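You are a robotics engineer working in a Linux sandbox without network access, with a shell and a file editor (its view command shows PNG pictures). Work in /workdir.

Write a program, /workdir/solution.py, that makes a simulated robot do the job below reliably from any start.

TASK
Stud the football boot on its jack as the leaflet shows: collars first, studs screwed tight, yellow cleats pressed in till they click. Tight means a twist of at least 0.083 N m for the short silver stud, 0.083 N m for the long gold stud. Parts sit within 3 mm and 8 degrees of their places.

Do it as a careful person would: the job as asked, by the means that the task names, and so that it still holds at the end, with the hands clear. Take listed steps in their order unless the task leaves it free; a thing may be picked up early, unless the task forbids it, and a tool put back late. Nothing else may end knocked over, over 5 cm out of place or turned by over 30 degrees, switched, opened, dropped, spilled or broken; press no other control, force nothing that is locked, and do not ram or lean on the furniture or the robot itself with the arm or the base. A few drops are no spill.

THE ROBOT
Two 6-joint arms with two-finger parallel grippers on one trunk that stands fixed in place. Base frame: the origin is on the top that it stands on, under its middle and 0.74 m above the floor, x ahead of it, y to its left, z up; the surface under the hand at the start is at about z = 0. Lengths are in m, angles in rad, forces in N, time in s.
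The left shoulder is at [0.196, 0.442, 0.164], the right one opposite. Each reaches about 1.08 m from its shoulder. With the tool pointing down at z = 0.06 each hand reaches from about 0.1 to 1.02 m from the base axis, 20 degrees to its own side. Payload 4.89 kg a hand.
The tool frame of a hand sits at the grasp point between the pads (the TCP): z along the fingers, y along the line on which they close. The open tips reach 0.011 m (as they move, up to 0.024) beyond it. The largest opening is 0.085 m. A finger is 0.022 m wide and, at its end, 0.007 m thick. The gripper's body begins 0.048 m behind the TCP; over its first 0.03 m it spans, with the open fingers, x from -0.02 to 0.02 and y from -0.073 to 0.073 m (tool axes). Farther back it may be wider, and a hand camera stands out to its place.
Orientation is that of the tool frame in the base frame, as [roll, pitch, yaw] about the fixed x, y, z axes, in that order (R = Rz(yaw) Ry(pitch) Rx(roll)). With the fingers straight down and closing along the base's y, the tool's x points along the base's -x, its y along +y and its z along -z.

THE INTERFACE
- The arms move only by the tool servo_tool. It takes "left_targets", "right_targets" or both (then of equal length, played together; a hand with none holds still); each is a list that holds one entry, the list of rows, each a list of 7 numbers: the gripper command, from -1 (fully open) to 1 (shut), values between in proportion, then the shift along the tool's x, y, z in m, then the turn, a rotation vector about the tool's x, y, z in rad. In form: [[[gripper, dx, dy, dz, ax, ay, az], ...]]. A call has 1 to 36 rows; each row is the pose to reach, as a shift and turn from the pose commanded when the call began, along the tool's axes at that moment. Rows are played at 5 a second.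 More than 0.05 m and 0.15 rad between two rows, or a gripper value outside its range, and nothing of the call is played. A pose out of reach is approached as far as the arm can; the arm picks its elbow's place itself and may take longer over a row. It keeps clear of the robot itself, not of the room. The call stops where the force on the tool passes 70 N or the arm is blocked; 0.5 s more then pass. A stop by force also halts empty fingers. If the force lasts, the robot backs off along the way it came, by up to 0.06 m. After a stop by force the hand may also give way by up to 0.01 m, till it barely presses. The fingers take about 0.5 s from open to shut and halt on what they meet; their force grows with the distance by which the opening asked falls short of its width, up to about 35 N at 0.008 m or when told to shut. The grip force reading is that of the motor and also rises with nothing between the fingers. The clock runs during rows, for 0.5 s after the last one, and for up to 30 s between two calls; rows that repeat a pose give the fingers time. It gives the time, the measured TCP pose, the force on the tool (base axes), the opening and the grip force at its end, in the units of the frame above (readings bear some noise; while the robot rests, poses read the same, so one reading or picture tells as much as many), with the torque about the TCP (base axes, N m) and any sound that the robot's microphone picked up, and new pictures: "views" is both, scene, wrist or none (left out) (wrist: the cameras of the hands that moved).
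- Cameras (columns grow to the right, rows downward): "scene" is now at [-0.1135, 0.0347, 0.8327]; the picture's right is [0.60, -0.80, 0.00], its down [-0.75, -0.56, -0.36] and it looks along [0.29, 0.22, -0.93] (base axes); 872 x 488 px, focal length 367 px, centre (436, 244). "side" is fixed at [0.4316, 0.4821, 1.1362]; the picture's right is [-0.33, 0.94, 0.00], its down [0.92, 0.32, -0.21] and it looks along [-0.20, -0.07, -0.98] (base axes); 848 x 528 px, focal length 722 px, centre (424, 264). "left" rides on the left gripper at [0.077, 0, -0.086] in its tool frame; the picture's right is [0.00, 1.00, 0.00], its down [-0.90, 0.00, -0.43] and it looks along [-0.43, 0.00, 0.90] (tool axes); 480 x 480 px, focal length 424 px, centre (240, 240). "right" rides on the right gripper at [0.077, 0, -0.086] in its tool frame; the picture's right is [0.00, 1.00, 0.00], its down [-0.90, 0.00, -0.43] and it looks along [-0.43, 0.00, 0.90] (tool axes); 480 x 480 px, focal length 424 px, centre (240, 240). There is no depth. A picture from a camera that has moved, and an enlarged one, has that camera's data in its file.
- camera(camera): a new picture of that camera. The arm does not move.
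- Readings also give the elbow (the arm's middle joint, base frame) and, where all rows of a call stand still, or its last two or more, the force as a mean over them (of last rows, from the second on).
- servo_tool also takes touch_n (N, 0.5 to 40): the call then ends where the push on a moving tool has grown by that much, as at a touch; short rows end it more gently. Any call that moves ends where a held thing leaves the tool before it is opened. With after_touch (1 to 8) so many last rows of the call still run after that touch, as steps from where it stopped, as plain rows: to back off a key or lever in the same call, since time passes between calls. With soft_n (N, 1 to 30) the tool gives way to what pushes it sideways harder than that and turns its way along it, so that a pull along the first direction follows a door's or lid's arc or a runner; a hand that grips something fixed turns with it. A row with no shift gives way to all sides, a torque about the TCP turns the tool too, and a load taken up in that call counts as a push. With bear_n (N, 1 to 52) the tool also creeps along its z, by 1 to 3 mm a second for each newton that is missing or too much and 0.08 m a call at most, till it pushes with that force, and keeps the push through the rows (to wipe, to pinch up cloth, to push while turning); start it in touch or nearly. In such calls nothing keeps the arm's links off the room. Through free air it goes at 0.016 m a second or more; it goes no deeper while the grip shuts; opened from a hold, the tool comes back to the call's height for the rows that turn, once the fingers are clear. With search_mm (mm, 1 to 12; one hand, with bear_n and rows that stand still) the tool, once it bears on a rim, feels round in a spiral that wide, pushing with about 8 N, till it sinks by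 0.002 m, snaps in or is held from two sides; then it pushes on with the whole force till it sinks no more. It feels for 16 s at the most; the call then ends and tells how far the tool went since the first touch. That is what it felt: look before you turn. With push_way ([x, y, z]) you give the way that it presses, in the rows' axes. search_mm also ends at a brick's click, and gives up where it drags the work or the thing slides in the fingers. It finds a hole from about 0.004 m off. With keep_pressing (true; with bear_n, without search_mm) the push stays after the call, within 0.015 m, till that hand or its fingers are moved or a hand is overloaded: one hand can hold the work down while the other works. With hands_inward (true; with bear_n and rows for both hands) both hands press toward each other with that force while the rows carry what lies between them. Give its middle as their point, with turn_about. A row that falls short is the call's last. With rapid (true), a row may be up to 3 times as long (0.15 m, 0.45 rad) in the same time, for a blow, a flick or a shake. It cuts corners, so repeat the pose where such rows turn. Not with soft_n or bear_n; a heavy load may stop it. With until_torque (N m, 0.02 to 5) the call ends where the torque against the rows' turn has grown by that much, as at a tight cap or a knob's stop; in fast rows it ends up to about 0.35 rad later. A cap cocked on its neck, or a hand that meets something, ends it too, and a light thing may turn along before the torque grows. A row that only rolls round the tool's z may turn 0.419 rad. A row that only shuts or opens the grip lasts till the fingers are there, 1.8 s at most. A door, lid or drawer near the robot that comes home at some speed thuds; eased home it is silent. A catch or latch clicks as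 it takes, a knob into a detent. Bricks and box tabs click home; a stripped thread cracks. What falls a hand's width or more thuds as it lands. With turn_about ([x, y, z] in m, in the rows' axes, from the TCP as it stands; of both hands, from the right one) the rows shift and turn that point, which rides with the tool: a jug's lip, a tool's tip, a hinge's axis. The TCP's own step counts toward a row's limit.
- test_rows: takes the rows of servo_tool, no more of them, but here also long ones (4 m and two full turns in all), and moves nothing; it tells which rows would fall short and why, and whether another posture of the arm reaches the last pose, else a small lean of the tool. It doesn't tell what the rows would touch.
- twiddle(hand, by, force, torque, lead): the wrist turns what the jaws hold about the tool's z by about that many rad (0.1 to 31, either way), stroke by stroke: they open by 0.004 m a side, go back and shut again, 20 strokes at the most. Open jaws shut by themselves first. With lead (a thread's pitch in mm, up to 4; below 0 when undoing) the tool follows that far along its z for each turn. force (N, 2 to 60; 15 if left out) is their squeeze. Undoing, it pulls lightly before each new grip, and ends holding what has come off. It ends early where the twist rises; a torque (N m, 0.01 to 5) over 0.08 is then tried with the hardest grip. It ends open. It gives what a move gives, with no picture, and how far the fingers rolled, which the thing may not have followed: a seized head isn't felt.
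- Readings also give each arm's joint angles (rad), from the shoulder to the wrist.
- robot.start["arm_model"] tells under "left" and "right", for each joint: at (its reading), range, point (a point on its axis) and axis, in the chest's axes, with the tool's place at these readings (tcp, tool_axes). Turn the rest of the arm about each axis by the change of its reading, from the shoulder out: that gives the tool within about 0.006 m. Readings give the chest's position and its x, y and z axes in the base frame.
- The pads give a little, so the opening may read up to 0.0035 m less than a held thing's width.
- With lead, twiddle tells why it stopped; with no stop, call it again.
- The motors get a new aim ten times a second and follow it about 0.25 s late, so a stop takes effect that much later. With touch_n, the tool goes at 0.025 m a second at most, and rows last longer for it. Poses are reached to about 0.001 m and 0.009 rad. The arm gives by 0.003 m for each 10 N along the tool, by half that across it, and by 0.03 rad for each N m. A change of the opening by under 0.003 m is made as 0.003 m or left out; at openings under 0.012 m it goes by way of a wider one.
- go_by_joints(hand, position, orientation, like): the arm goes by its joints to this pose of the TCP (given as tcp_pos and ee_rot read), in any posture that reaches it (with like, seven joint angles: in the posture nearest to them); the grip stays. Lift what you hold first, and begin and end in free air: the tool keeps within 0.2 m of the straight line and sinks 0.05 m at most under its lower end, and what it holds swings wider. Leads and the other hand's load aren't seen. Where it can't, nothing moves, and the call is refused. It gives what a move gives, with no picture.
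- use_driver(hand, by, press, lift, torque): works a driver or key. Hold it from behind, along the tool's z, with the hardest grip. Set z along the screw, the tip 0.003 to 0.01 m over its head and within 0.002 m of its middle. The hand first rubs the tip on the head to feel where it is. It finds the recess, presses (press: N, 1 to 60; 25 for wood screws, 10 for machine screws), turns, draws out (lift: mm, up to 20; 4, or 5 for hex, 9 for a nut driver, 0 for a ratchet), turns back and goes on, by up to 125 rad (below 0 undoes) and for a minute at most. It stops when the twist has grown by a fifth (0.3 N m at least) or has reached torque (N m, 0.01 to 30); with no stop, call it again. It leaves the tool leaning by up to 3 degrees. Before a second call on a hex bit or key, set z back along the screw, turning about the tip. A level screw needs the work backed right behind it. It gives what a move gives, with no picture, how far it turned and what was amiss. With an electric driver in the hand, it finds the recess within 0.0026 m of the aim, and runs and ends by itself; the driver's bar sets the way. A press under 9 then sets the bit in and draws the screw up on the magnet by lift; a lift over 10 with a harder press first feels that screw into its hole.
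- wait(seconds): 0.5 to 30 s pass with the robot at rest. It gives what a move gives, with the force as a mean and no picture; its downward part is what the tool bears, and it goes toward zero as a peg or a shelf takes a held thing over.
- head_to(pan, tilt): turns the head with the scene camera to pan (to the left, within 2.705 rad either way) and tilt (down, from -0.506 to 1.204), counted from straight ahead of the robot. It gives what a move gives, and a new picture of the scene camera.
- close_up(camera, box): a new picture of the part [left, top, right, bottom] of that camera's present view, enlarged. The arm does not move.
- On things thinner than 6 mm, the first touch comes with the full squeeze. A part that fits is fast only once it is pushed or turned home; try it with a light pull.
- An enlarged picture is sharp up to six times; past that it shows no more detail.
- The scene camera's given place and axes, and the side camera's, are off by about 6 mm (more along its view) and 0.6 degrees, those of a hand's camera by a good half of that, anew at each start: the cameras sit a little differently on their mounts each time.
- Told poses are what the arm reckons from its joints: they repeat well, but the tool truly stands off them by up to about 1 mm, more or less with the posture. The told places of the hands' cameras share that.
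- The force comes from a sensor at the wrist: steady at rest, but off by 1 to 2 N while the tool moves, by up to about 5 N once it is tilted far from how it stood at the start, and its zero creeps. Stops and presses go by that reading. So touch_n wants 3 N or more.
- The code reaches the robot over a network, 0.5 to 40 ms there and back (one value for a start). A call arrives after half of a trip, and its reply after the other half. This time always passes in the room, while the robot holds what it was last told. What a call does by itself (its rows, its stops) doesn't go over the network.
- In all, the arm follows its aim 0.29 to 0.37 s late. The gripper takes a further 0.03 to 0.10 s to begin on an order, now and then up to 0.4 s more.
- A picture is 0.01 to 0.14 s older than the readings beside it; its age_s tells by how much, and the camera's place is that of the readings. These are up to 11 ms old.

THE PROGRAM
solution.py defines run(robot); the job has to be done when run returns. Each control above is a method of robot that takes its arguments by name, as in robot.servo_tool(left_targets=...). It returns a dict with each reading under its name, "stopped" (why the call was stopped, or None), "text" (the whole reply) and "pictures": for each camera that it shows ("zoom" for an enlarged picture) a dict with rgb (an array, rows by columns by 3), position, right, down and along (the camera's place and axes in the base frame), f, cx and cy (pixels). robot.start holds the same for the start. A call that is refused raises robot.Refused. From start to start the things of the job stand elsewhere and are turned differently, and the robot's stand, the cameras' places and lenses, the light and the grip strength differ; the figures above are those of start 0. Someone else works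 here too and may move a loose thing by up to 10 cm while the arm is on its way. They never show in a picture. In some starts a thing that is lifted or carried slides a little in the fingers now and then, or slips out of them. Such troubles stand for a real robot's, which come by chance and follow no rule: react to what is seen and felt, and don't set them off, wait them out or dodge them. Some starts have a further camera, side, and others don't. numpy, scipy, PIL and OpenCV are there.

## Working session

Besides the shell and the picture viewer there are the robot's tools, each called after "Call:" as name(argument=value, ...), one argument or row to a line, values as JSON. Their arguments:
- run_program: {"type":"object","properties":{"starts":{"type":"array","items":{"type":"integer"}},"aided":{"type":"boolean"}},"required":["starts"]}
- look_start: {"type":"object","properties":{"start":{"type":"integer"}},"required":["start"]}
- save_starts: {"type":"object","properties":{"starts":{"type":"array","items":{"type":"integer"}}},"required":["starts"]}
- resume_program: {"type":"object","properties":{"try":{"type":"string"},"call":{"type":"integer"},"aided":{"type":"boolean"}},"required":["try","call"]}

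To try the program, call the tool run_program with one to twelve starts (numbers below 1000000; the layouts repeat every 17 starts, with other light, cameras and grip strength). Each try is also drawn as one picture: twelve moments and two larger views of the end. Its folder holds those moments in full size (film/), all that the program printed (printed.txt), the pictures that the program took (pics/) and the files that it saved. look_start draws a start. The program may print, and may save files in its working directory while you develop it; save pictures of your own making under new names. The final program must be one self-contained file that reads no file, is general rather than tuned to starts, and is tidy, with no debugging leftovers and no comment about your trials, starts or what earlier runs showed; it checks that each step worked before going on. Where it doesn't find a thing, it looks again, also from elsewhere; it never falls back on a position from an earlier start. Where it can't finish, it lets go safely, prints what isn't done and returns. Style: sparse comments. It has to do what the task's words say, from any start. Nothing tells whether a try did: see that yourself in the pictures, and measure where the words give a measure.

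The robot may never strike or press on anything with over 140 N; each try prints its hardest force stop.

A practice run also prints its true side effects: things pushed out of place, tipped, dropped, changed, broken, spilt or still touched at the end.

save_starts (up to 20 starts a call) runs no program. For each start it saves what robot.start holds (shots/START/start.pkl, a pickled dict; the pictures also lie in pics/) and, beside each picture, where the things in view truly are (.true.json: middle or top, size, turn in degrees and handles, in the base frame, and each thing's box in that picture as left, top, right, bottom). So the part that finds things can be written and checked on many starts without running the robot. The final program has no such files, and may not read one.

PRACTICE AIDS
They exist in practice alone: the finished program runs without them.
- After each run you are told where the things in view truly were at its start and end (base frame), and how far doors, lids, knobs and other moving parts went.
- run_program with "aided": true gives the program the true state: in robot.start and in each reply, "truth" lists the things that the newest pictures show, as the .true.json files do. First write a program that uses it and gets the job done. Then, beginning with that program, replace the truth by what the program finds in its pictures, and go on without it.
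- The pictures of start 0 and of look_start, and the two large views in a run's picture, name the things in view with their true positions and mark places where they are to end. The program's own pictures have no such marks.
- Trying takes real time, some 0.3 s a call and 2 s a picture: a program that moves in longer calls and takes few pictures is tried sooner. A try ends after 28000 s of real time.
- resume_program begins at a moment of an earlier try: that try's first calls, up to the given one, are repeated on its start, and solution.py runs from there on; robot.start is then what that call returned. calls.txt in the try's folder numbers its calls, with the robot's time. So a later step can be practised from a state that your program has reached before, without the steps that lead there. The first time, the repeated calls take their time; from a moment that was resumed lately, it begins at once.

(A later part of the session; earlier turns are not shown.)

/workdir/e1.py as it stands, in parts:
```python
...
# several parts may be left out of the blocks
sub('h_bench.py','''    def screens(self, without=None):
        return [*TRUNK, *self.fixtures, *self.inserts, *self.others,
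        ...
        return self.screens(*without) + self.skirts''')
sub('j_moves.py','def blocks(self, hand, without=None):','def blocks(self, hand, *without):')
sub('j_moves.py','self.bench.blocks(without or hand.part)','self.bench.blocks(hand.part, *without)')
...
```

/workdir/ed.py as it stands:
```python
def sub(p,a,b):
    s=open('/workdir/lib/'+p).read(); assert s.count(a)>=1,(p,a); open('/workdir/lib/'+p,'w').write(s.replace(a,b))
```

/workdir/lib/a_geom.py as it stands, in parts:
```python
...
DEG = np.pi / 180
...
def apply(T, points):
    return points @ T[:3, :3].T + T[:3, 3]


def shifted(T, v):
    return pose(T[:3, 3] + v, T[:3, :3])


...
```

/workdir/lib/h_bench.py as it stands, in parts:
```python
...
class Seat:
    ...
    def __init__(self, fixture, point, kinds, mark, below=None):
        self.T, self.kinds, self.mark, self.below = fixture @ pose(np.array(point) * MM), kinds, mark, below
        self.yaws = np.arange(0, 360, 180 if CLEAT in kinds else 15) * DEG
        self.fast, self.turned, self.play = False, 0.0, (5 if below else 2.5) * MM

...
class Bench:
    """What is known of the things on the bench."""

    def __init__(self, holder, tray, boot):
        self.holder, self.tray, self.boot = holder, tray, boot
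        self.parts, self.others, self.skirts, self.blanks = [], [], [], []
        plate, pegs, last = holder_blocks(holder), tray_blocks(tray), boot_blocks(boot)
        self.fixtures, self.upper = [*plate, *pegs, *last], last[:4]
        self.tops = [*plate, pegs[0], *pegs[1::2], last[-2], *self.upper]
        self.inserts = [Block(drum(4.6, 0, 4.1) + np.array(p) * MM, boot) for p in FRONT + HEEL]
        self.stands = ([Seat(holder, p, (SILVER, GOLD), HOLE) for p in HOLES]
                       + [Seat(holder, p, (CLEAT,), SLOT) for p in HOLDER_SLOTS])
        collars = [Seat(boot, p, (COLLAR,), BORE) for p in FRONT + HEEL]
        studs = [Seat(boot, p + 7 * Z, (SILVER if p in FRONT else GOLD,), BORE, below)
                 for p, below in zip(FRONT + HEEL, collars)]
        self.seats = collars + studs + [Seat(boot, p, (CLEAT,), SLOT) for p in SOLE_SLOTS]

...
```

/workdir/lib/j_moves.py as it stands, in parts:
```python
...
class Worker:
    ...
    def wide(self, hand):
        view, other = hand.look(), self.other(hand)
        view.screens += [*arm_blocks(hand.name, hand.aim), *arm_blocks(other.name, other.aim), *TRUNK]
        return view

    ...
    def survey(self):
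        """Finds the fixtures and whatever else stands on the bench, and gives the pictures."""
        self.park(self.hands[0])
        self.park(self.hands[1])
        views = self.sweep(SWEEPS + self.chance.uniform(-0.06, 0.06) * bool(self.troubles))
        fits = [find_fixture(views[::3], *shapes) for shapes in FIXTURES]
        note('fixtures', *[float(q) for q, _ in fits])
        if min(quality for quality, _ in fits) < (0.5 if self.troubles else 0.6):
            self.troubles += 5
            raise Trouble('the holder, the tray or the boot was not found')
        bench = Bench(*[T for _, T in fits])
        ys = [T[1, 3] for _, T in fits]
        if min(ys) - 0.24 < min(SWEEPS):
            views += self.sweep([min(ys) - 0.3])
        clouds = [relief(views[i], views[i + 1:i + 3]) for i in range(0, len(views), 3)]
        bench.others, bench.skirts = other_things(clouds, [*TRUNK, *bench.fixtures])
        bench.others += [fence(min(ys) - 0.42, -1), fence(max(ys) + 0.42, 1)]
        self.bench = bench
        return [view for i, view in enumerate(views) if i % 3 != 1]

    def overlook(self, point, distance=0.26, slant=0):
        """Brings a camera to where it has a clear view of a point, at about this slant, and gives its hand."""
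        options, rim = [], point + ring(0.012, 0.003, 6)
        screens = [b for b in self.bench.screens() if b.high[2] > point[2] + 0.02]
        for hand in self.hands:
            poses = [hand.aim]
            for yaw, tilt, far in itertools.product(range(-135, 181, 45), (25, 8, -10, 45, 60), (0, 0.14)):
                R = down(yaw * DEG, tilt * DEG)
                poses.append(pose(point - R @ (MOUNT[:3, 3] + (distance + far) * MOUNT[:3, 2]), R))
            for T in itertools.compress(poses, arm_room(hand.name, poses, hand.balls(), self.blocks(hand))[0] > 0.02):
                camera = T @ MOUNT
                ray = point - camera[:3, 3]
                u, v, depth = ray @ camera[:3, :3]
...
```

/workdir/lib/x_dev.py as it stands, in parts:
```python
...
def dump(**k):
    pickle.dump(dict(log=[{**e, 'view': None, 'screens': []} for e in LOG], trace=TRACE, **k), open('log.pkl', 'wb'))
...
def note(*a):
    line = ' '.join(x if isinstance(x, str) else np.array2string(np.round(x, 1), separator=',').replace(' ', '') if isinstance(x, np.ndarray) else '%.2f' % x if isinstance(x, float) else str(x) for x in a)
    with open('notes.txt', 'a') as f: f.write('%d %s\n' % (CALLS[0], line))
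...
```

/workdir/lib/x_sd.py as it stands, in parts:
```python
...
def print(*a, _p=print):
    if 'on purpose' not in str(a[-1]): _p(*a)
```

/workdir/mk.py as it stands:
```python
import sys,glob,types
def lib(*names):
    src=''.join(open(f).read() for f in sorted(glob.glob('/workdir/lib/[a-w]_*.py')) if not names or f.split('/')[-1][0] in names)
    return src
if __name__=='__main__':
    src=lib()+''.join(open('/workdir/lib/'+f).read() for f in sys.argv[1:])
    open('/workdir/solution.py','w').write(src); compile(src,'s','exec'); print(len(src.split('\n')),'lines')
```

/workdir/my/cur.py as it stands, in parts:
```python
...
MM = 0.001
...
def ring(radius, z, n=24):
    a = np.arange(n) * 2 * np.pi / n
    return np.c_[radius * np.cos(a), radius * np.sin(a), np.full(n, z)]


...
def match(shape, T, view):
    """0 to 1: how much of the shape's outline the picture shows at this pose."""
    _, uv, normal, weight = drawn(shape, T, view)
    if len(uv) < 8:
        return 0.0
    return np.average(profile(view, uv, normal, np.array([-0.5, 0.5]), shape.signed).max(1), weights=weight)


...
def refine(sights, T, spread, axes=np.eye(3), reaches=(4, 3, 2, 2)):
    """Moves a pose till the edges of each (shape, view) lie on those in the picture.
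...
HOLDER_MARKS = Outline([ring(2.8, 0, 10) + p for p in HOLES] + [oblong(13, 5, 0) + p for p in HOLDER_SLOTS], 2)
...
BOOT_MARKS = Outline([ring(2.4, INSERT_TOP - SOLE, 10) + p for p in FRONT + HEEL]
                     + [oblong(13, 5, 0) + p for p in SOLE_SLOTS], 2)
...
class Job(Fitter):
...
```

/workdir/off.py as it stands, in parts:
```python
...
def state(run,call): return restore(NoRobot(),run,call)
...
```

```bash
cd /workdir && cat > fe.py <<'E'
from off import *
import glob,os,re
rows=[]
for r in sorted(os.listdir('runs')):
    if int(r[:3])<30: continue
    fs=sorted(int(re.findall(r'state_(\d+)',f)[0]) for f in glob.glob(f'runs/{r}/state_*.pkl'))
    if len(fs)<3: continue
    try: j=state(r,fs[2])
    except Exception as e: continue
    b=j.bench
    if b is None: continue
    t=b.tray[:2,3]; c=np.array([round((t[0]-.015)/.05)*.05+.015, round((t[1]-.04)/.05)*.05+.04])
    y=lambda T: np.degrees(np.arctan2(T[1,0],T[0,0]))
    print(r, ((b.holder[:2,3]-c-[.03,-.48])/MM).round(1), ((b.boot[:2,3]-c-[.04,-.23])/MM).round(1), ((t-c)/MM).round(1), '%.1f %.1f %.1f'%(y(b.holder),y(b.boot),y(b.tray)))
E
python3 fe.py 2>&1 | tail -80
```

```text
030_start36 [-0.4 -0.3] [-0.1  0.1] [-1.4 -0.3] -0.1 0.1 180.0
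031_start40 [-0.5 -0. ] [0.2 0.4] [-1.1 -0.8] 0.0 0.1 -179.8
031_start41 [0.5 0.4] [0.3 0.4] [-1.7 -0. ] -0.0 0.3 -179.9
031_start42 [-0.1 -0.3] [ 0.  -0.2] [-1.9  0.2] -0.1 0.3 0.1
031_start43 [-0.2  0.2] [0.1 0.2] [-0.7 -0.1] -0.0 0.2 -0.0
031_start44 [0.2 0.3] [ 0.1 -0.2] [-1.3 -1.1] -0.1 0.2 0.3
031_start45 [-0.3 -0.2] [ 0.4 -0.1] [-0.4 -1.9] -0.1 0.1 -0.0
031_start46 [0.5 0.8] [ 0.9 -0.1] [-0.8 -0.5] -0.2 0.3 -179.9
031_start47 [-0.6 -0.2] [-0.1 -0.1] [-1.4  0. ] 0.0 0.3 0.1
031_start49 [0.2 0.7] [-0.4  0.4] [-2.1 -0.3] 0.1 0.2 0.0
031_start50 [-0.6  0.2] [-0.4  0.1] [-1.9  0. ] -0.1 0.1 -0.0
031_start51 [-0.9  0.5] [-0.3  0. ] [-1.5 -0.4] -0.1 0.1 179.9
031_start52 [-0.5  0.7] [0.1 0.3] [-1.5 -0.8] -0.0 0.1 0.0
032_start41 [0.5 0.4] [0.3 0.4] [-1.7 -0. ] -0.0 0.3 -179.9
033_start41 [0.5 0.4] [0.3 0.4] [-1.7 -0. ] -0.0 0.3 -179.9
034_start53 [ 0.4 -0.1] [-0.  -0.1] [-0.9 -0.7] 0.0 0.3 -179.9
034_start54 [ 0.  -0.2] [0.2 0.5] [-1.   1.1] 0.2 0.3 -179.7
034_start55 [-0.5 -0. ] [ 0.1 -0.1] [-1.   0.9] 0.2 0.1 180.0
034_start56 [-0.9 -0.5] [-0.3  0.2] [-1.7 -0.6] -0.0 0.2 180.0
034_start57 [-0.3 -0. ] [-0.6  0.4] [-1.8 -0.3] -0.0 0.3 -179.9
034_start58 [-0.   0.6] [-0.   0.7] [-1.6 -0.5] -0.1 0.1 180.0
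034_start59 [-0.   0.5] [-0.1  1.2] [-2.   1.1] 0.1 0.1 -0.0
034_start60 [-0.9  0. ] [-0.4  0.3] [-2.4 -0.1] -0.1 0.3 -179.9
034_start61 [-0.4 -0.3] [-0.3 -0. ] [-0.9 -2. ] -0.2 0.0 180.0
034_start62 [-0.   0.1] [0.3 0.2] [-0.9 -1. ] -0.0 0.2 0.1
034_start63 [-0.8  0.2] [ 0.1 -0.5] [-1.1 -1. ] -0.1 0.3 -0.0
036_start64 [ 0.4 -0.2] [-0.1 -0. ] [-0.9 -1.4] -0.1 0.2 179.8
036_start66 [-0.9 -0.2] [-0.2  0.2] [-0.9 -1. ] -0.0 0.2 -0.0
036_start67 [-0.7  0. ] [ 0.  -0.1] [-1.3 -0.7] -0.1 0.2 -179.9
036_start68 [-0.9 -0.5] [-0.5 -0.4] [-1. -1.] -0.0 0.2 -180.0
036_start69 [-0.   0.5] [0.2 0.6] [-0.9 -0.5] -0.1 0.2 -179.9
036_start70 [ 0.5 -0.2] [-0.  0.] [-1.2 -0.4] -0.1 0.2 -179.9
036_start71 [-0.4 -0.3] [-0.4 -0.4] [-1.5 -0.3] 0.0 0.2 -179.9
036_start82 [-0.1 -0.8] [-0.9 -0.3] [-2.5 -0.8] -0.2 0.3 0.0
037_start72 [-0.9  0. ] [-0.2 -0.2] [-1.  -0.2] 0.1 0.2 0.0
037_start73 [ 0.1 -0.1] [-0.4  0.2] [-1.9 -0.7] -0.0 0.2 0.1
037_start74 [-0.5  0.3] [0.3 0.7] [-1.2 -0.4] 0.0 0.3 -179.8
037_start75 [ 0.3 -1.2] [ 0.4 -0.8] [-1.6 -1. ] -0.1 0.5 0.0
037_start76 [-1.7  0.3] [ 0.3 -0.1] [-1.1 -0.7] -0.1 0.1 0.1
037_start77 [-0.6 -0. ] [ 0.3 -0. ] [-1.   0.5] 0.0 0.2 0.1
038_start75 [ 0.3 -1.2] [ 0.4 -0.8] [-1.6 -1. ] -0.1 0.5 0.0
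041_start111 [-0.8  1.1] [0.1 0.5] [-1.8 -0.3] -0.1 0.2 -180.0
041_start112 [ 0.6 -1.8] [ 1.5 -1.3] [ 0.9 -1.5] -0.2 0.0 -180.0
041_start113 [-1.  -1.1] [-0.1 -1.5] [-0.7 -1.9] 0.1 0.0 -180.0
041_start114 [-0.1  0.7] [-1.1 -0.1] [-1.9 -0.2] 0.0 -0.2 -0.2
041_start115 [-1.5  0.4] [0.3 0.2] [-0.2 -1.3] 0.1 -0.1 0.0
041_start116 [ 0.2 -0. ] [ 0.2 -0.4] [-1.3 -0.8] -0.2 0.4 0.2
042_start116 [-0.2 -0.2] [ 0.4 -0.1] [-0.8 -1.1] -0.0 0.3 0.2
042_start117 [0.2 0.2] [-0.4  0.4] [-1.8 -0.4] -0.0 0.3 0.1
042_start118 [0.3 0. ] [-0.   0.2] [-1.6 -0.3] 0.0 0.3 -179.9
042_start119 [0.2 0.3] [1.5 0.5] [-0.   1.9] 0.0 0.2 179.8
042_start120 [-0.2 -0.1] [-0.  -0.1] [-1.4 -1.1] 0.0 0.2 0.1
042_start121 [-0.4  0. ] [-0.1 -0.2] [-1.5 -0.8] -0.1 0.2 -179.9
044_start125 [ 0.1 -0.1] [ 0.6 -0.2] [-0.8 -0.4] -0.1 0.2 -179.9
044_start127 [-0.2 -0.2] [1. 0.] [-0.8  0.7] -0.1 0.3 0.1
045_start130 [-0.7  0.1] [0.  0.4] [-1.5 -0.6] -0.0 0.2 -179.9
048_start132 [ 0.7 -0.7] [-0.4 -0.1] [-1.7  0.1] 0.3 0.2 -179.9
051_start78 [-0.5 -0. ] [0.6 0. ] [-0.7 -0.9] -0.0 0.2 0.1
051_start79 [-0.3 -0.6] [-0.6 -0.5] [-1.5 -2.1] -0.0 0.1 -0.0
051_start80 [-0.   0.4] [ 1.3 -0.2] [-0.1  0.5] -0.1 0.2 -0.1
051_start81 [0.2 0.2] [0.2 0.4] [-0.9 -0.9] 0.0 0.2 0.0
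051_start83 [-0.6 -0.3] [-0.   0.3] [-0.6 -1.3] -0.1 0.2 0.1
054_start150 [ 0.3 -0.1] [ 0.  -0.2] [-1.7 -0.6] -0.2 0.3 -179.9
054_start151 [-2.8  2. ] [ 0.6 -0.2] [-1.  -0.7] -0.0 0.1 0.0
```

```bash
cd /workdir && cp -r lib lib_bak_054 && python3 - <<'E'
from ed import sub
sub('j_moves.py', """        self.bench = bench
        return [view for i, view in enumerate(views) if i % 3 != 1]
""", """        self.bench = bench
        with suppress(Trouble):
            self.bench = Bench(self.pinpoint(bench.holder, HOLDER_MARKS), bench.tray,
                               self.pinpoint(bench.boot, BOOT_MARKS), bench.others, bench.skirts)
        return [view for i, view in enumerate(views) if i % 3 != 1]

    def pinpoint(self, T, marks):
        \"\"\"A fixture's pose, bettered by a look at its marks from nearer.\"\"\"
        view = self.wide(self.overlook(apply(T, marks.points.mean(0)), 0.28))
        fits = [refine([(marks, view)], shifted(T, shift), [2 * MM, 2 * MM, 0, 0, 0, 0.01])
                for shift in (0, *ring(3 * MM, 0, 6))]
        best = max(fits, key=lambda fit: match(marks, fit, view))
        note('pinpoint', float(match(marks, T, view)), float(match(marks, best, view)), T[:2, 3] / MM, best[:2, 3] / MM, T[1, 0] / DEG, best[1, 0] / DEG)
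        return best if match(marks, best, view) > 0.6 else T
""")
sub('h_bench.py', """    def __init__(self, holder, tray, boot):
        self.holder, self.tray, self.boot = holder, tray, boot
        self.parts, self.others, self.skirts, self.blanks = [], [], [], []
""", """    def __init__(self, holder, tray, boot, others=(), skirts=()):
        self.holder, self.tray, self.boot = holder, tray, boot
        self.parts, self.others, self.skirts, self.blanks = [], list(others), list(skirts), []
""")
E
cat > lib/x_t6.py <<'E'

def run(robot):
    job = Job(robot)
    try:
        job.survey()
    except Exception:
        traceback.print_exc()
    print([l for l in open('notes.txt') if 'pinpoint' in l]); dump()
E
python3 mk.py x_dev.py x_t6.py; grep -n "def shifted" -A3 lib/a_geom.py
```

```text
2135 lines
54:def shifted(T, v):
55-    return pose(T[:3, 3] + v, T[:3, :3])
56-
57-
```

Call:
run_program(
  starts=[151,76,112,113,119,115],
)

```text
start 151: the program ran to its end; ended at 94 s after 77 calls; force stops 0; side effects: none; picture: runs/055_start151/film.png
truly, at the start (base frame, m): red stud collar middle [0.352, 0.293, 0.012], turned -84.0 degrees; red stud collar middle [0.335, 0.34, 0.02], turned -90.0 degrees; red stud collar middle [0.348, 0.39, 0.016], turned -89.0 degrees; red stud collar middle [0.395, 0.29, 0.02], turned -90.0 degrees; red stud collar middle [0.379, 0.352, 0.012], turned -96.0 degrees; red stud collar middle [0.395, 0.39, 0.02], turned -90.0 degrees; short silver stud middle [0.263, -0.178, 0.006], turned 78.0 degrees; short silver stud middle [0.239, 0.079, 0.006], turned 27.0 degrees; short silver stud middle [0.568, -0.262, 0.006], turned 133.0 degrees; short silver stud middle [0.612, -0.046, 0.006], turned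 16.0 degrees; long gold stud middle [0.269, -0.051, 0.006], turned -85.0 degrees; long gold stud middle [0.407, -0.251, 0.006], turned -91.0 degrees; yellow cleat middle [0.634, -0.088, 0.004], turned -47.0 degrees; yellow cleat middle [0.524, -0.058, 0.004], turned 148.0 degrees; leaflet middle [0.597, 0.225, 0.133], turned -88.0 degrees; small brush wheel middle [0.395, -0.355, 0.017], turned -90.0 degrees
truly, at the end (base frame, m): red stud collar middle [0.352, 0.293, 0.012], turned -84.0 degrees; red stud collar middle [0.335, 0.34, 0.02], turned -90.0 degrees; red stud collar middle [0.348, 0.39, 0.016], turned -89.0 degrees; red stud collar middle [0.395, 0.29, 0.02], turned -90.0 degrees; red stud collar middle [0.379, 0.352, 0.012], turned -96.0 degrees; red stud collar middle [0.395, 0.39, 0.02], turned -90.0 degrees; short silver stud middle [0.263, -0.178, 0.006], turned 78.0 degrees; short silver stud middle [0.239, 0.079, 0.006], turned 27.0 degrees; short silver stud middle [0.568, -0.262, 0.006], turned 133.0 degrees; short silver stud middle [0.612, -0.046, 0.006], turned 16.0 degrees; long gold stud middle [0.269, -0.051, 0.006], turned -85.0 degrees; long gold stud middle [0.407, -0.251, 0.006], turned -91.0 degrees; yellow cleat middle [0.634, -0.088, 0.004], turned -47.0 degrees; yellow cleat middle [0.524, -0.058, 0.004], turned 148.0 degrees; leaflet middle [0.597, 0.225, 0.133], turned -88.0 degrees
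['75 pinpoint 0.70 0.92 [392.5,-137.8] [393.9,-139.1] -0.09 -0.24\n', '77 pinpoint 0.84 0.90 [405.,110.5] [404.4,110.5] 0.11 -0.07\n']

start 76: the program ran to its end; ended at 86 s after 65 calls; force stops 0; side effects: none; picture: runs/055_start76/film.png
truly, at the start (base frame, m): red stud collar middle [0.332, 0.354, 0.016], turned -95.0 degrees; red stud collar middle [0.335, 0.39, 0.02], turned -90.0 degrees; red stud collar middle [0.348, 0.442, 0.016], turned -90.0 degrees; red stud collar middle [0.395, 0.34, 0.02], turned -90.0 degrees; red stud collar middle [0.376, 0.383, 0.012], turned -73.0 degrees; red stud collar middle [0.395, 0.44, 0.02], turned -90.0 degrees; short silver stud middle [0.209, 0.091, 0.006], turned 10.0 degrees; short silver stud middle [0.283, -0.237, 0.006], turned -43.0 degrees; short silver stud middle [0.275, -0.195, 0.006], turned 87.0 degrees; short silver stud middle [0.355, -0.189, 0.006], turned -107.0 degrees; long gold stud middle [0.223, -0.173, 0.006], turned 8.0 degrees; long gold stud middle [0.511, -0.194, 0.006], turned 165.0 degrees; yellow cleat middle [0.542, -0.016, 0.004], turned 115.0 degrees; yellow cleat middle [0.619, -0.067, 0.004], turned 152.0 degrees; leaflet middle [0.586, 0.238, 0.133], turned -97.0 degrees
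truly, at the end (base frame, m): red stud collar middle [0.332, 0.354, 0.016], turned -95.0 degrees; red stud collar middle [0.335, 0.39, 0.02], turned -90.0 degrees; red stud collar middle [0.348, 0.442, 0.016], turned -90.0 degrees; red stud collar middle [0.395, 0.34, 0.02], turned -90.0 degrees; red stud collar middle [0.376, 0.383, 0.012], turned -73.0 degrees; red stud collar middle [0.395, 0.44, 0.02], turned -90.0 degrees; short silver stud middle [0.209, 0.091, 0.006], turned 10.0 degrees; short silver stud middle [0.283, -0.237, 0.006], turned -43.0 degrees; short silver stud middle [0.275, -0.195, 0.006], turned 87.0 degrees; short silver stud middle [0.355, -0.189, 0.006], turned -107.0 degrees; long gold stud middle [0.223, -0.173, 0.006], turned 8.0 degrees; long gold stud middle [0.511, -0.194, 0.006], turned 165.0 degrees; yellow cleat middle [0.542, -0.016, 0.004], turned 115.0 degrees; yellow cleat middle [0.619, -0.067, 0.004], turned 152.0 degrees; leaflet middle [0.586, 0.238, 0.133], turned -97.0 degrees
['63 pinpoint 0.88 0.92 [392.6,-89.5] [393.6,-89.9] 0.03 0.20\n', '65 pinpoint 0.82 0.89 [405.,159.9] [404.,159.6] 0.23 0.27\n']

start 112: the program ran to its end; ended at 90 s after 65 calls; force stops 0; side effects: none; picture: runs/055_start112/film.png
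truly, at the start (base frame, m): red stud collar middle [0.335, 0.49, 0.02], turned -90.0 degrees; red stud collar middle [0.349, 0.541, 0.016], turned -88.0 degrees; red stud collar middle [0.352, 0.585, 0.012], turned -91.0 degrees; red stud collar middle [0.397, 0.503, 0.016], turned -85.0 degrees; red stud collar middle [0.395, 0.538, 0.02], turned -88.0 degrees; red stud collar middle [0.393, 0.576, 0.016], turned -94.0 degrees; short silver stud middle [0.273, 0.409, 0.006], turned 66.0 degrees; short silver stud middle [0.632, 0.055, 0.006], turned -31.0 degrees; short silver stud middle [0.469, -0.064, 0.006], turned -113.0 degrees; short silver stud middle [0.282, 0.258, 0.006], turned -120.0 degrees; long gold stud middle [0.386, -0.072, 0.006], turned -139.0 degrees; long gold stud middle [0.597, 0.003, 0.006], turned -36.0 degrees; yellow cleat middle [0.578, 0.1, 0.004], turned 150.0 degrees; yellow cleat middle [0.455, 0.035, 0.019], turned -90.0 degrees; small brush wheel middle [0.395, -0.155, 0.017], turned -90.0 degrees; rubber drum middle [0.465, -0.28, 0.03], turned -90.0 degrees
truly, at the end (base frame, m): red stud collar middle [0.335, 0.49, 0.02], turned -90.0 degrees; red stud collar middle [0.349, 0.541, 0.016], turned -88.0 degrees; red stud collar middle [0.352, 0.585, 0.012], turned -91.0 degrees; red stud collar middle [0.397, 0.503, 0.016], turned -85.0 degrees; red stud collar middle [0.395, 0.538, 0.02], turned -88.0 degrees; red stud collar middle [0.393, 0.576, 0.016], turned -94.0 degrees; short silver stud middle [0.273, 0.409, 0.006], turned 66.0 degrees; short silver stud middle [0.632, 0.055, 0.006], turned -31.0 degrees; short silver stud middle [0.469, -0.064, 0.006], turned -113.0 degrees; short silver stud middle [0.282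, 0.258, 0.006], turned -120.0 degrees; long gold stud middle [0.386, -0.072, 0.006], turned -139.0 degrees; long gold stud middle [0.597, 0.003, 0.006], turned -36.0 degrees; yellow cleat middle [0.578, 0.1, 0.004], turned 150.0 degrees; yellow cleat middle [0.455, 0.035, 0.019], turned -90.0 degrees; leaflet middle [0.608, 0.386, 0.133], turned -98.0 degrees
['63 pinpoint 0.68 0.77 [395.7,58.3] [394.9,59.6] 0.05 0.17\n', '65 pinpoint 0.61 0.90 [406.4,308.7] [405.1,309.8] 0.04 0.36\n']

start 113: the program ran to its end; ended at 84 s after 65 calls; force stops 0; side effects: none; picture: runs/055_start113/film.png
truly, at the start (base frame, m): red stud collar middle [0.339, 0.505, 0.015], turned -89.0 degrees; red stud collar middle [0.335, 0.54, 0.02], turned -90.0 degrees; red stud collar middle [0.335, 0.59, 0.02], turned -90.0 degrees; red stud collar middle [0.383, 0.504, 0.012], turned -81.0 degrees; red stud collar middle [0.395, 0.54, 0.02], turned -90.0 degrees; red stud collar middle [0.38, 0.579, 0.012], turned -95.0 degrees; short silver stud middle [0.288, -0.075, 0.006], turned -146.0 degrees; short silver stud middle [0.501, 0.265, 0.006], turned -65.0 degrees; short silver stud middle [0.161, 0.181, 0.006], turned -4.0 degrees; short silver stud middle [0.294, 0.343, 0.006], turned -19.0 degrees; long gold stud middle [0.583, 0.019, 0.006], turned 147.0 degrees; long gold stud middle [0.207, 0.065, 0.006], turned 88.0 degrees; yellow cleat middle [0.595, 0.089, 0.004], turned 57.0 degrees; yellow cleat middle [0.505, 0.081, 0.004], turned -49.0 degrees; small brush wheel middle [0.395, -0.155, 0.017], turned -90.0 degrees; leaflet middle [0.639, 0.389, 0.133], turned -92.0 degrees
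truly, at the end (base frame, m): red stud collar middle [0.339, 0.505, 0.015], turned -89.0 degrees; red stud collar middle [0.335, 0.54, 0.02], turned -90.0 degrees; red stud collar middle [0.335, 0.59, 0.02], turned -90.0 degrees; red stud collar middle [0.383, 0.504, 0.012], turned -81.0 degrees; red stud collar middle [0.395, 0.54, 0.02], turned -90.0 degrees; red stud collar middle [0.38, 0.579, 0.012], turned -95.0 degrees; short silver stud middle [0.288, -0.075, 0.006], turned -146.0 degrees; short silver stud middle [0.501, 0.265, 0.006], turned -65.0 degrees; short silver stud middle [0.161, 0.181, 0.006], turned -4.0 degrees; short silver stud middle [0.294, 0.343, 0.006], turned -19.0 degrees; long gold stud middle [0.583, 0.019, 0.006], turned 147.0 degrees; long gold stud middle [0.207, 0.065, 0.006], turned 88.0 degrees; yellow cleat middle [0.595, 0.089, 0.004], turned 57.0 degrees; yellow cleat middle [0.505, 0.081, 0.004], turned -49.0 degrees; leaflet middle [0.639, 0.389, 0.133], turned -92.0 degrees
['63 pinpoint 0.71 0.93 [394.4,58.1] [394.8,60.] 0.01 -0.03\n', '65 pinpoint 0.19 0.89 [404.9,308.5] [404.4,311.1] 0.14 0.21\n']

start 119: the program ran to its end; ended at 88 s after 65 calls; force stops 0; side effects: none; picture: runs/055_start119/film.png
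truly, at the start (base frame, m): red stud collar middle [0.286, 0.404, 0.016], turned -81.0 degrees; red stud collar middle [0.306, 0.453, 0.012], turned -93.0 degrees; red stud collar middle [0.285, 0.49, 0.02], turned -90.0 degrees; red stud collar middle [0.345, 0.39, 0.02], turned -90.0 degrees; red stud collar middle [0.345, 0.44, 0.02], turned -90.0 degrees; red stud collar middle [0.345, 0.49, 0.02], turned -90.0 degrees; short silver stud middle [0.235, 0.091, 0.006], turned 105.0 degrees; short silver stud middle [0.136, -0.002, 0.006], turned -148.0 degrees; short silver stud middle [0.468, -0.047, 0.006], turned 132.0 degrees; short silver stud middle [0.461, 0.07, 0.006], turned -128.0 degrees; long gold stud middle [0.184, -0.067, 0.006], turned 13.0 degrees; long gold stud middle [0.269, 0.183, 0.006], turned -58.0 degrees; yellow cleat middle [0.304, 0.138, 0.004], turned -119.0 degrees; yellow cleat middle [0.418, 0.098, 0.004], turned -178.0 degrees; leaflet middle [0.589, 0.199, 0.133], turned -90.0 degrees
truly, at the end (base frame, m): red stud collar middle [0.286, 0.404, 0.016], turned -81.0 degrees; red stud collar middle [0.306, 0.453, 0.012], turned -93.0 degrees; red stud collar middle [0.285, 0.49, 0.02], turned -90.0 degrees; red stud collar middle [0.345, 0.39, 0.02], turned -90.0 degrees; red stud collar middle [0.345, 0.44, 0.02], turned -90.0 degrees; red stud collar middle [0.345, 0.49, 0.02], turned -90.0 degrees; short silver stud middle [0.235, 0.091, 0.006], turned 105.0 degrees; short silver stud middle [0.136, -0.002, 0.006], turned -148.0 degrees; short silver stud middle [0.468, -0.047, 0.006], turned 132.0 degrees; short silver stud middle [0.461, 0.07, 0.006], turned -128.0 degrees; long gold stud middle [0.184, -0.067,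 0.006], turned 13.0 degrees; long gold stud middle [0.269, 0.183, 0.006], turned -58.0 degrees; yellow cleat middle [0.304, 0.138, 0.004], turned -119.0 degrees; yellow cleat middle [0.418, 0.098, 0.004], turned -178.0 degrees; leaflet middle [0.589, 0.199, 0.133], turned -90.0 degrees
['63 pinpoint 0.92 0.94 [345.3,-39.7] [344.9,-40.3] -0.07 0.03\n', '65 pinpoint 0.53 0.92 [356.7,210.5] [355.,209.9] 0.12 0.22\n']

start 115: the program ran to its end; ended at 96 s after 77 calls; force stops 0; side effects: none; picture: runs/055_start115/film.png
truly, at the start (base frame, m): red stud collar middle [0.337, 0.304, 0.016], turned -93.0 degrees; red stud collar middle [0.335, 0.34, 0.02], turned -90.0 degrees; red stud collar middle [0.35, 0.392, 0.016], turned -84.0 degrees; red stud collar middle [0.378, 0.291, 0.012], turned -93.0 degrees; red stud collar middle [0.382, 0.341, 0.016], turned -98.0 degrees; red stud collar middle [0.395, 0.39, 0.02], turned -90.0 degrees; short silver stud middle [0.274, -0.182, 0.006], turned 167.0 degrees; short silver stud middle [0.261, 0.077, 0.006], turned -151.0 degrees; short silver stud middle [0.282, 0.123, 0.006], turned 129.0 degrees; short silver stud middle [0.395, -0.27, 0.006], turned -53.0 degrees; long gold stud middle [0.349, 0.03, 0.006], turned 26.0 degrees; long gold stud middle [0.217, -0.231, 0.006], turned 72.0 degrees; yellow cleat middle [0.516, 0.009, 0.004], turned 36.0 degrees; yellow cleat middle [0.481, 0.065, 0.004], turned -88.0 degrees; leaflet middle [0.639, 0.1, 0.133], turned -90.0 degrees; small brush wheel middle [0.395, -0.355, 0.017], turned -90.0 degrees
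truly, at the end (base frame, m): red stud collar middle [0.337, 0.304, 0.016], turned -93.0 degrees; red stud collar middle [0.335, 0.34, 0.02], turned -90.0 degrees; red stud collar middle [0.35, 0.392, 0.016], turned -84.0 degrees; red stud collar middle [0.378, 0.291, 0.012], turned -93.0 degrees; red stud collar middle [0.382, 0.341, 0.016], turned -98.0 degrees; red stud collar middle [0.395, 0.39, 0.02], turned -90.0 degrees; short silver stud middle [0.274, -0.182, 0.006], turned 167.0 degrees; short silver stud middle [0.261, 0.077, 0.006], turned -151.0 degrees; short silver stud middle [0.282, 0.123, 0.006], turned 129.0 degrees; short silver stud middle [0.395, -0.27, 0.006], turned -53.0 degrees; long gold stud middle [0.349, 0.03, 0.006], turned 26.0 degrees; long gold stud middle [0.217, -0.231, 0.006], turned 72.0 degrees; yellow cleat middle [0.516, 0.009, 0.004], turned 36.0 degrees; yellow cleat middle [0.481, 0.065, 0.004], turned -88.0 degrees; leaflet middle [0.639, 0.1, 0.133], turned -90.0 degrees
['75 pinpoint 0.94 0.94 [393.5,-139.4] [393.6,-139.8] 0.07 0.07\n', '77 pinpoint 0.71 0.91 [405.3,109.5] [404.,110.2] 0.02 0.20\n']
```

```bash
cd /workdir && cp -r lib lib_bak_056 && python3 fin.py /workdir/solution.py && cp solution.py my/final_056.py && grep -nE "note\(|DEV|pickle|open\(|truth|traceback" solution.py; wc -l solution.py; head -30 solution.py; awk 'length>120' solution.py | wc -l
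```

```text
2047 lines
unused local edges eye
unused global _
unused global _
unused global _
unused global _
undefined set()
2046 solution.py
"""Studs a football boot: collars, studs screwed tight, cleats pressed in."""
import itertools
from collections import namedtuple
from contextlib import suppress

import cv2
import numpy as np
from scipy import fft, ndimage
from scipy.spatial import ConvexHull, QhullError, cKDTree
from scipy.spatial.transform import Rotation

MM = 0.001
DEG = np.pi / 180
X, Y, Z = np.eye(3)
norm = np.linalg.norm


class Trouble(Exception):
    """A step did not work out."""


# A picture that shows nothing usable ends in one of the numerical errors.
FAULTS = (Trouble, ArithmeticError, LookupError, ValueError, QhullError, cv2.error)


# ---------------------------------------------------------------- geometry

def turn(vector):
    return Rotation.from_rotvec(np.array(vector, float)).as_matrix()

0
```

Call:
run_program(
  starts=[155,156,157,158,159,160],
)

```text
start 155: the program ran to its end; ended at 2472 s after 1552 calls; force stops 0; side effects: none; picture: runs/056_start155/film.png
truly, at the start (base frame, m): red stud collar middle [0.285, 0.44, 0.02], turned -90.0 degrees; red stud collar middle [0.298, 0.496, 0.016], turned -93.0 degrees; red stud collar middle [0.304, 0.542, 0.012], turned -92.0 degrees; red stud collar middle [0.345, 0.44, 0.02], turned -90.0 degrees; red stud collar middle [0.345, 0.489, 0.02], turned -83.0 degrees; red stud collar middle [0.342, 0.525, 0.016], turned -95.0 degrees; short silver stud middle [0.2, 0.079, 0.006], turned 95.0 degrees; short silver stud middle [0.206, 0.228, 0.006], turned -37.0 degrees; short silver stud middle [0.088, 0.008, 0.006], turned 117.0 degrees; short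 silver stud middle [0.22, 0.015, 0.006], turned 134.0 degrees; long gold stud middle [0.326, 0.132, 0.006], turned 68.0 degrees; long gold stud middle [0.399, -0.112, 0.006], turned -61.0 degrees; yellow cleat middle [0.464, -0.086, 0.004], turned -174.0 degrees; yellow cleat middle [0.415, 0.178, 0.004], turned 32.0 degrees; leaflet middle [0.591, 0.242, 0.133], turned -89.0 degrees
truly, at the end (base frame, m): red stud collar middle [0.372, 0.334, 0.122], turned -117.0 degrees; red stud collar middle [0.329, 0.224, 0.122], turned -47.0 degrees; red stud collar middle [0.335, 0.174, 0.122], turned -17.0 degrees; red stud collar middle [0.378, 0.174, 0.122], turned -156.0 degrees; red stud collar middle [0.338, 0.334, 0.122], turned -46.0 degrees; red stud collar middle [0.381, 0.224, 0.122], turned -90.0 degrees; short silver stud middle [0.379, 0.174, 0.125], turned -25.0 degrees; short silver stud middle [0.381, 0.224, 0.125], turned -63.0 degrees; short silver stud middle [0.329, 0.224, 0.125], turned 172.0 degrees; short silver stud middle [0.336, 0.174, 0.125], turned 142.0 degrees; long gold stud middle [0.372, 0.334, 0.128], turned 51.0 degrees; long gold stud middle [0.338, 0.334, 0.128], turned -33.0 degrees; yellow cleat middle [0.356, 0.199, 0.121], turned -90.0 degrees; yellow cleat middle [0.359, 0.144, 0.121], turned -90.0 degrees
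Held up: a yellow cleat is not where it should be
Held up: no free way
Held up: stopped in row 10 (left hand): the held thing left the tool; the commanded pose is now the measured one
The boot is studded.

start 156: the program ran to its end; ended at 2385 s after 1388 calls; force stops 0; side effects: none; picture: runs/056_start156/film.png
truly, at the start (base frame, m): red stud collar middle [0.285, 0.19, 0.02], turned -90.0 degrees; red stud collar middle [0.284, 0.241, 0.02], turned -86.0 degrees; red stud collar middle [0.285, 0.29, 0.02], turned -90.0 degrees; red stud collar middle [0.328, 0.186, 0.012], turned -87.0 degrees; red stud collar middle [0.326, 0.234, 0.012], turned -81.0 degrees; red stud collar middle [0.342, 0.277, 0.016], turned -83.0 degrees; short silver stud middle [0.102, -0.193, 0.006], turned -121.0 degrees; short silver stud middle [0.534, -0.278, 0.006], turned -20.0 degrees; short silver stud middle [0.188, -0.171, 0.006], turned -130.0 degrees; short silver stud middle [0.23, 0.014, 0.006], turned -121.0 degrees; long gold stud middle [0.273, -0.044, 0.006], turned -86.0 degrees; yellow cleat middle [0.25, -0.135, 0.004], turned -47.0 degrees; yellow cleat middle [0.436, -0.045, 0.004], turned -164.0 degrees; leaflet middle [0.588, 0.019, 0.133], turned -88.0 degrees; small brush wheel middle [0.345, -0.455, 0.017], turned -90.0 degrees
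truly, at the end (base frame, m): red stud collar middle [0.338, 0.084, 0.122], turned -147.0 degrees; red stud collar middle [0.378, -0.076, 0.122], turned 151.0 degrees; red stud collar middle [0.371, 0.084, 0.122], turned 127.0 degrees; red stud collar middle [0.335, -0.076, 0.122], turned -155.0 degrees; red stud collar middle [0.381, -0.026, 0.122], turned -17.0 degrees; red stud collar middle [0.329, -0.026, 0.122], turned 106.0 degrees; short silver stud middle [0.329, -0.026, 0.125], turned -70.0 degrees; short silver stud middle [0.381, -0.026, 0.125], turned -72.0 degrees; short silver stud middle [0.378, -0.076, 0.125], turned 111.0 degrees; short silver stud middle [0.335, -0.076, 0.125], turned 141.0 degrees; long gold stud middle [0.372, 0.084, 0.128], turned -37.0 degrees; long gold stud middle [0.338, 0.084, 0.128], turned -40.0 degrees; yellow cleat middle [0.356, -0.051, 0.121], turned -90.0 degrees; yellow cleat middle [0.359, -0.106, 0.121], turned -90.0 degrees
Held up: stopped in row 16 (left hand): the held thing left the tool; the commanded pose is now the measured one
The boot is studded.

start 157: the program ran to its end; ended at 1856 s after 405 calls; force stops 0; side effects: none; picture: runs/056_start157/film.png
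truly, at the start (base frame, m): red stud collar middle [0.335, 0.24, 0.02], turned -90.0 degrees; red stud collar middle [0.336, 0.289, 0.02], turned -86.0 degrees; red stud collar middle [0.351, 0.34, 0.015], turned -85.0 degrees; red stud collar middle [0.373, 0.247, 0.012], turned -107.0 degrees; red stud collar middle [0.395, 0.29, 0.02], turned -90.0 degrees; red stud collar middle [0.395, 0.34, 0.02], turned -90.0 degrees; short silver stud middle [0.256, -0.211, 0.006], turned 65.0 degrees; short silver stud middle [0.243, 0.053, 0.006], turned -64.0 degrees; short silver stud middle [0.308, -0.043, 0.006], turned -49.0 degrees; short silver stud middle [0.551, -0.177, 0.006], turned -169.0 degrees; long gold stud middle [0.19, 0.082, 0.006], turned 112.0 degrees; long gold stud middle [0.53, -0.227, 0.006], turned -8.0 degrees; yellow cleat middle [0.584, -0.267, 0.004], turned -77.0 degrees; yellow cleat middle [0.471, -0.033, 0.004], turned 162.0 degrees; leaflet middle [0.619, 0.067, 0.133], turned -91.0 degrees; small brush wheel middle [0.395, -0.405, 0.017], turned -90.0 degrees
truly, at the end (base frame, m): red stud collar middle [0.335, 0.24, 0.02], turned -90.0 degrees; red stud collar middle [0.336, 0.289, 0.02], turned -86.0 degrees; red stud collar middle [0.351, 0.34, 0.015], turned -85.0 degrees; red stud collar middle [0.373, 0.247, 0.012], turned -107.0 degrees; red stud collar middle [0.395, 0.29, 0.02], turned -90.0 degrees; red stud collar middle [0.395, 0.34, 0.02], turned -90.0 degrees; short silver stud middle [0.256, -0.211, 0.006], turned 65.0 degrees; short silver stud middle [0.243, 0.053, 0.006], turned -64.0 degrees; short silver stud middle [0.308, -0.043, 0.006], turned -49.0 degrees; short silver stud middle [0.551, -0.177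, 0.006], turned -169.0 degrees; long gold stud middle [0.19, 0.082, 0.006], turned 112.0 degrees; long gold stud middle [0.395, -0.24, 0.019], turned 121.0 degrees; yellow cleat middle [0.455, -0.215, 0.019], turned -87.0 degrees
Held up: the fingers met something
Held up: the fingers met something
Held up: the fingers met something
Held up: the fingers met something
Held up: the fingers met something
Held up: the fingers met something
Held up: the fingers met something
Held up: the fingers met something
Held up: the fingers met something
Held up: the fingers met something
Held up: the fingers met something
Held up: the fingers met something
Held up: the fingers met something
Held up: the fingers met something
Held up: the fingers met something
Held up: the fingers met something
Held up: the fingers met something
Held up: the fingers met something
Held up: the fingers met something
Held up: the fingers met something
Held up: the fingers met something
Held up: the fingers met something
Held up: the fingers met something
Held up: the fingers met something
Held up: the fingers met something
Held up: the fingers met something
Held up: the fingers met something
Held up: the fingers met something
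Held up: the fingers met something
Held up: the fingers met something
Held up: the fingers met something
Held up: the fingers met something
Held up: the fingers met something
Held up: the fingers met something
Held up: the fingers met something
Held up: the fingers met something
Held up: the fingers met something
Held up: the fingers met something
Held up: the fingers met something
Held up: the fingers met something
Not done: 6 of 6 red collars, 4 of 4 short silver studs, 2 of 2 long gold studs, 2 of 2 yellow cleats

start 158: the program ran to its end; ended at 3739 s after 2090 calls; force stops 0; side effects: none; picture: runs/056_start158/film.png
truly, at the start (base frame, m): red stud collar middle [0.299, 0.492, 0.016], turned -88.0 degrees; red stud collar middle [0.306, 0.537, 0.012], turned -99.0 degrees; red stud collar middle [0.281, 0.576, 0.016], turned -84.0 degrees; red stud collar middle [0.345, 0.49, 0.02], turned -90.0 degrees; red stud collar middle [0.345, 0.54, 0.02], turned -90.0 degrees; red stud collar middle [0.345, 0.59, 0.02], turned -90.0 degrees; short silver stud middle [0.233, 0.265, 0.006], turned -7.0 degrees; short silver stud middle [0.464, -0.033, 0.006], turned -120.0 degrees; short silver stud middle [0.51, 0.062, 0.006], turned -178.0 degrees; short silver stud middle [0.443, 0.187, 0.006], turned -139.0 degrees; long gold stud middle [0.113, 0.045, 0.006], turned -173.0 degrees; long gold stud middle [0.409, 0.235, 0.006], turned -12.0 degrees; yellow cleat middle [0.397, 0.186, 0.004], turned 17.0 degrees; yellow cleat middle [0.455, 0.3, 0.004], turned 95.0 degrees; small brush wheel middle [0.345, -0.155, 0.017], turned -90.0 degrees; steel flange middle [0.225, -0.18, 0.004], turned -90.0 degrees
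truly, at the end (base frame, m): red stud collar middle [0.329, 0.274, 0.122], turned 171.0 degrees; red stud collar middle [0.336, 0.224, 0.122], turned 175.0 degrees; red stud collar middle [0.378, 0.224, 0.122], turned -94.0 degrees; red stud collar middle [0.381, 0.274, 0.122], turned 130.0 degrees; red stud collar middle [0.372, 0.384, 0.122], turned -105.0 degrees; red stud collar middle [0.338, 0.384, 0.122], turned -149.0 degrees; short silver stud middle [0.329, 0.274, 0.125], turned 48.0 degrees; short silver stud middle [0.335, 0.224, 0.125], turned -152.0 degrees; short silver stud middle [0.381, 0.274, 0.125], turned -135.0 degrees; short silver stud middle [0.379, 0.224, 0.125], turned 173.0 degrees; long gold stud middle [0.372, 0.384, 0.128], turned 57.0 degrees; long gold stud middle [0.338, 0.384, 0.128], turned 13.0 degrees; yellow cleat middle [0.356, 0.249, 0.121], turned -89.0 degrees; yellow cleat middle [0.359, 0.194, 0.121], turned -91.0 degrees
Held up: a yellow cleat is not where it should be
Held up: stopped in row 12 (left hand): the held thing left the tool; the commanded pose is now the measured one
Held up: stopped in row 9 (left hand): the held thing left the tool; the commanded pose is now the measured one
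Held up: the fingers met something
The boot is studded.

start 159: the program ran to its end; ended at 2572 s after 1554 calls; force stops 0; side effects: none; picture: runs/056_start159/film.png
truly, at the start (base frame, m): red stud collar middle [0.306, 0.404, 0.012], turned -92.0 degrees; red stud collar middle [0.308, 0.452, 0.012], turned -97.0 degrees; red stud collar middle [0.306, 0.491, 0.012], turned -83.0 degrees; red stud collar middle [0.345, 0.39, 0.02], turned -90.0 degrees; red stud collar middle [0.345, 0.44, 0.02], turned -90.0 degrees; red stud collar middle [0.345, 0.49, 0.02], turned -90.0 degrees; short silver stud middle [0.286, 0.098, 0.006], turned 74.0 degrees; short silver stud middle [0.239, 0.127, 0.006], turned -64.0 degrees; short silver stud middle [0.135, 0.005, 0.006], turned -78.0 degrees; short silver stud middle [0.208, 0.061, 0.006], turned -43.0 degrees; long gold stud middle [0.403, 0.092, 0.006], turned -122.0 degrees; long gold stud middle [0.588, -0.049, 0.006], turned -27.0 degrees; yellow cleat middle [0.45, 0.034, 0.004], turned 79.0 degrees; yellow cleat middle [0.366, -0.156, 0.004], turned -46.0 degrees; leaflet middle [0.59, 0.219, 0.133], turned -89.0 degrees; small brush wheel middle [0.345, -0.255, 0.017], turned -90.0 degrees
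truly, at the end (base frame, m): red stud collar middle [0.329, 0.174, 0.122], turned -47.0 degrees; red stud collar middle [0.379, 0.124, 0.122], turned 132.0 degrees; red stud collar middle [0.336, 0.124, 0.122], turned -150.0 degrees; red stud collar middle [0.371, 0.284, 0.122], turned -73.0 degrees; red stud collar middle [0.338, 0.284, 0.122], turned -95.0 degrees; red stud collar middle [0.381, 0.174, 0.122], turned -162.0 degrees; short silver stud middle [0.329, 0.174, 0.125], turned 108.0 degrees; short silver stud middle [0.336, 0.124, 0.125], turned 51.0 degrees; short silver stud middle [0.379, 0.124, 0.125], turned 5.0 degrees; short silver stud middle [0.381, 0.174, 0.125], turned 139.0 degrees; long gold stud middle [0.338, 0.284, 0.128], turned -9.0 degrees; long gold stud middle [0.372, 0.284, 0.128], turned 80.0 degrees; yellow cleat middle [0.359, 0.094, 0.121], turned -91.0 degrees; yellow cleat middle [0.356, 0.149, 0.121], turned -91.0 degrees
Held up: stopped in row 2 (left hand): the held thing left the tool; the commanded pose is now the measured one
The boot is studded.

start 160: the program ran to its end; ended at 2532 s after 1729 calls; force stops 0; side effects: none; picture: runs/056_start160/film.png
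truly, at the start (base frame, m): red stud collar middle [0.285, 0.19, 0.02], turned -90.0 degrees; red stud collar middle [0.299, 0.234, 0.016], turned -125.0 degrees; red stud collar middle [0.305, 0.289, 0.012], turned -87.0 degrees; red stud collar middle [0.345, 0.19, 0.02], turned -90.0 degrees; red stud collar middle [0.345, 0.24, 0.02], turned -90.0 degrees; red stud collar middle [0.345, 0.29, 0.02], turned -90.0 degrees; short silver stud middle [0.212, -0.116, 0.006], turned 57.0 degrees; short silver stud middle [0.423, -0.424, 0.006], turned -72.0 degrees; short silver stud middle [0.188, -0.344, 0.006], turned -48.0 degrees; short silver stud middle [0.215, 0.014, 0.006], turned 163.0 degrees; long gold stud middle [0.125, -0.154, 0.006], turned -24.0 degrees; long gold stud middle [0.547, -0.272, 0.006], turned 92.0 degrees; yellow cleat middle [0.467, -0.204, 0.004], turned -136.0 degrees; yellow cleat middle [0.302, -0.113, 0.004], turned -85.0 degrees; leaflet middle [0.564, 0.096, 0.133], turned -93.0 degrees; small brush wheel middle [0.345, -0.455, 0.017], turned -90.0 degrees
truly, at the end (base frame, m): red stud collar middle [0.338, 0.084, 0.122], turned -147.0 degrees; red stud collar middle [0.336, -0.076, 0.122], turned 159.0 degrees; red stud collar middle [0.379, -0.076, 0.122], turned -67.0 degrees; red stud collar middle [0.372, 0.084, 0.122], turned -148.0 degrees; red stud collar middle [0.381, -0.026, 0.122], turned -55.0 degrees; red stud collar middle [0.329, -0.026, 0.122], turned -40.0 degrees; short silver stud middle [0.378, -0.076, 0.125], turned 138.0 degrees; short silver stud middle [0.329, -0.026, 0.125], turned -44.0 degrees; short silver stud middle [0.335, -0.076, 0.125], turned 122.0 degrees; short silver stud middle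 [0.381, -0.026, 0.125], turned -67.0 degrees; long gold stud middle [0.338, 0.084, 0.128], turned 138.0 degrees; long gold stud middle [0.372, 0.084, 0.128], turned 77.0 degrees; yellow cleat middle [0.359, -0.106, 0.121], turned -90.0 degrees; yellow cleat middle [0.356, -0.051, 0.121], turned -90.0 degrees
The boot is studded.
```

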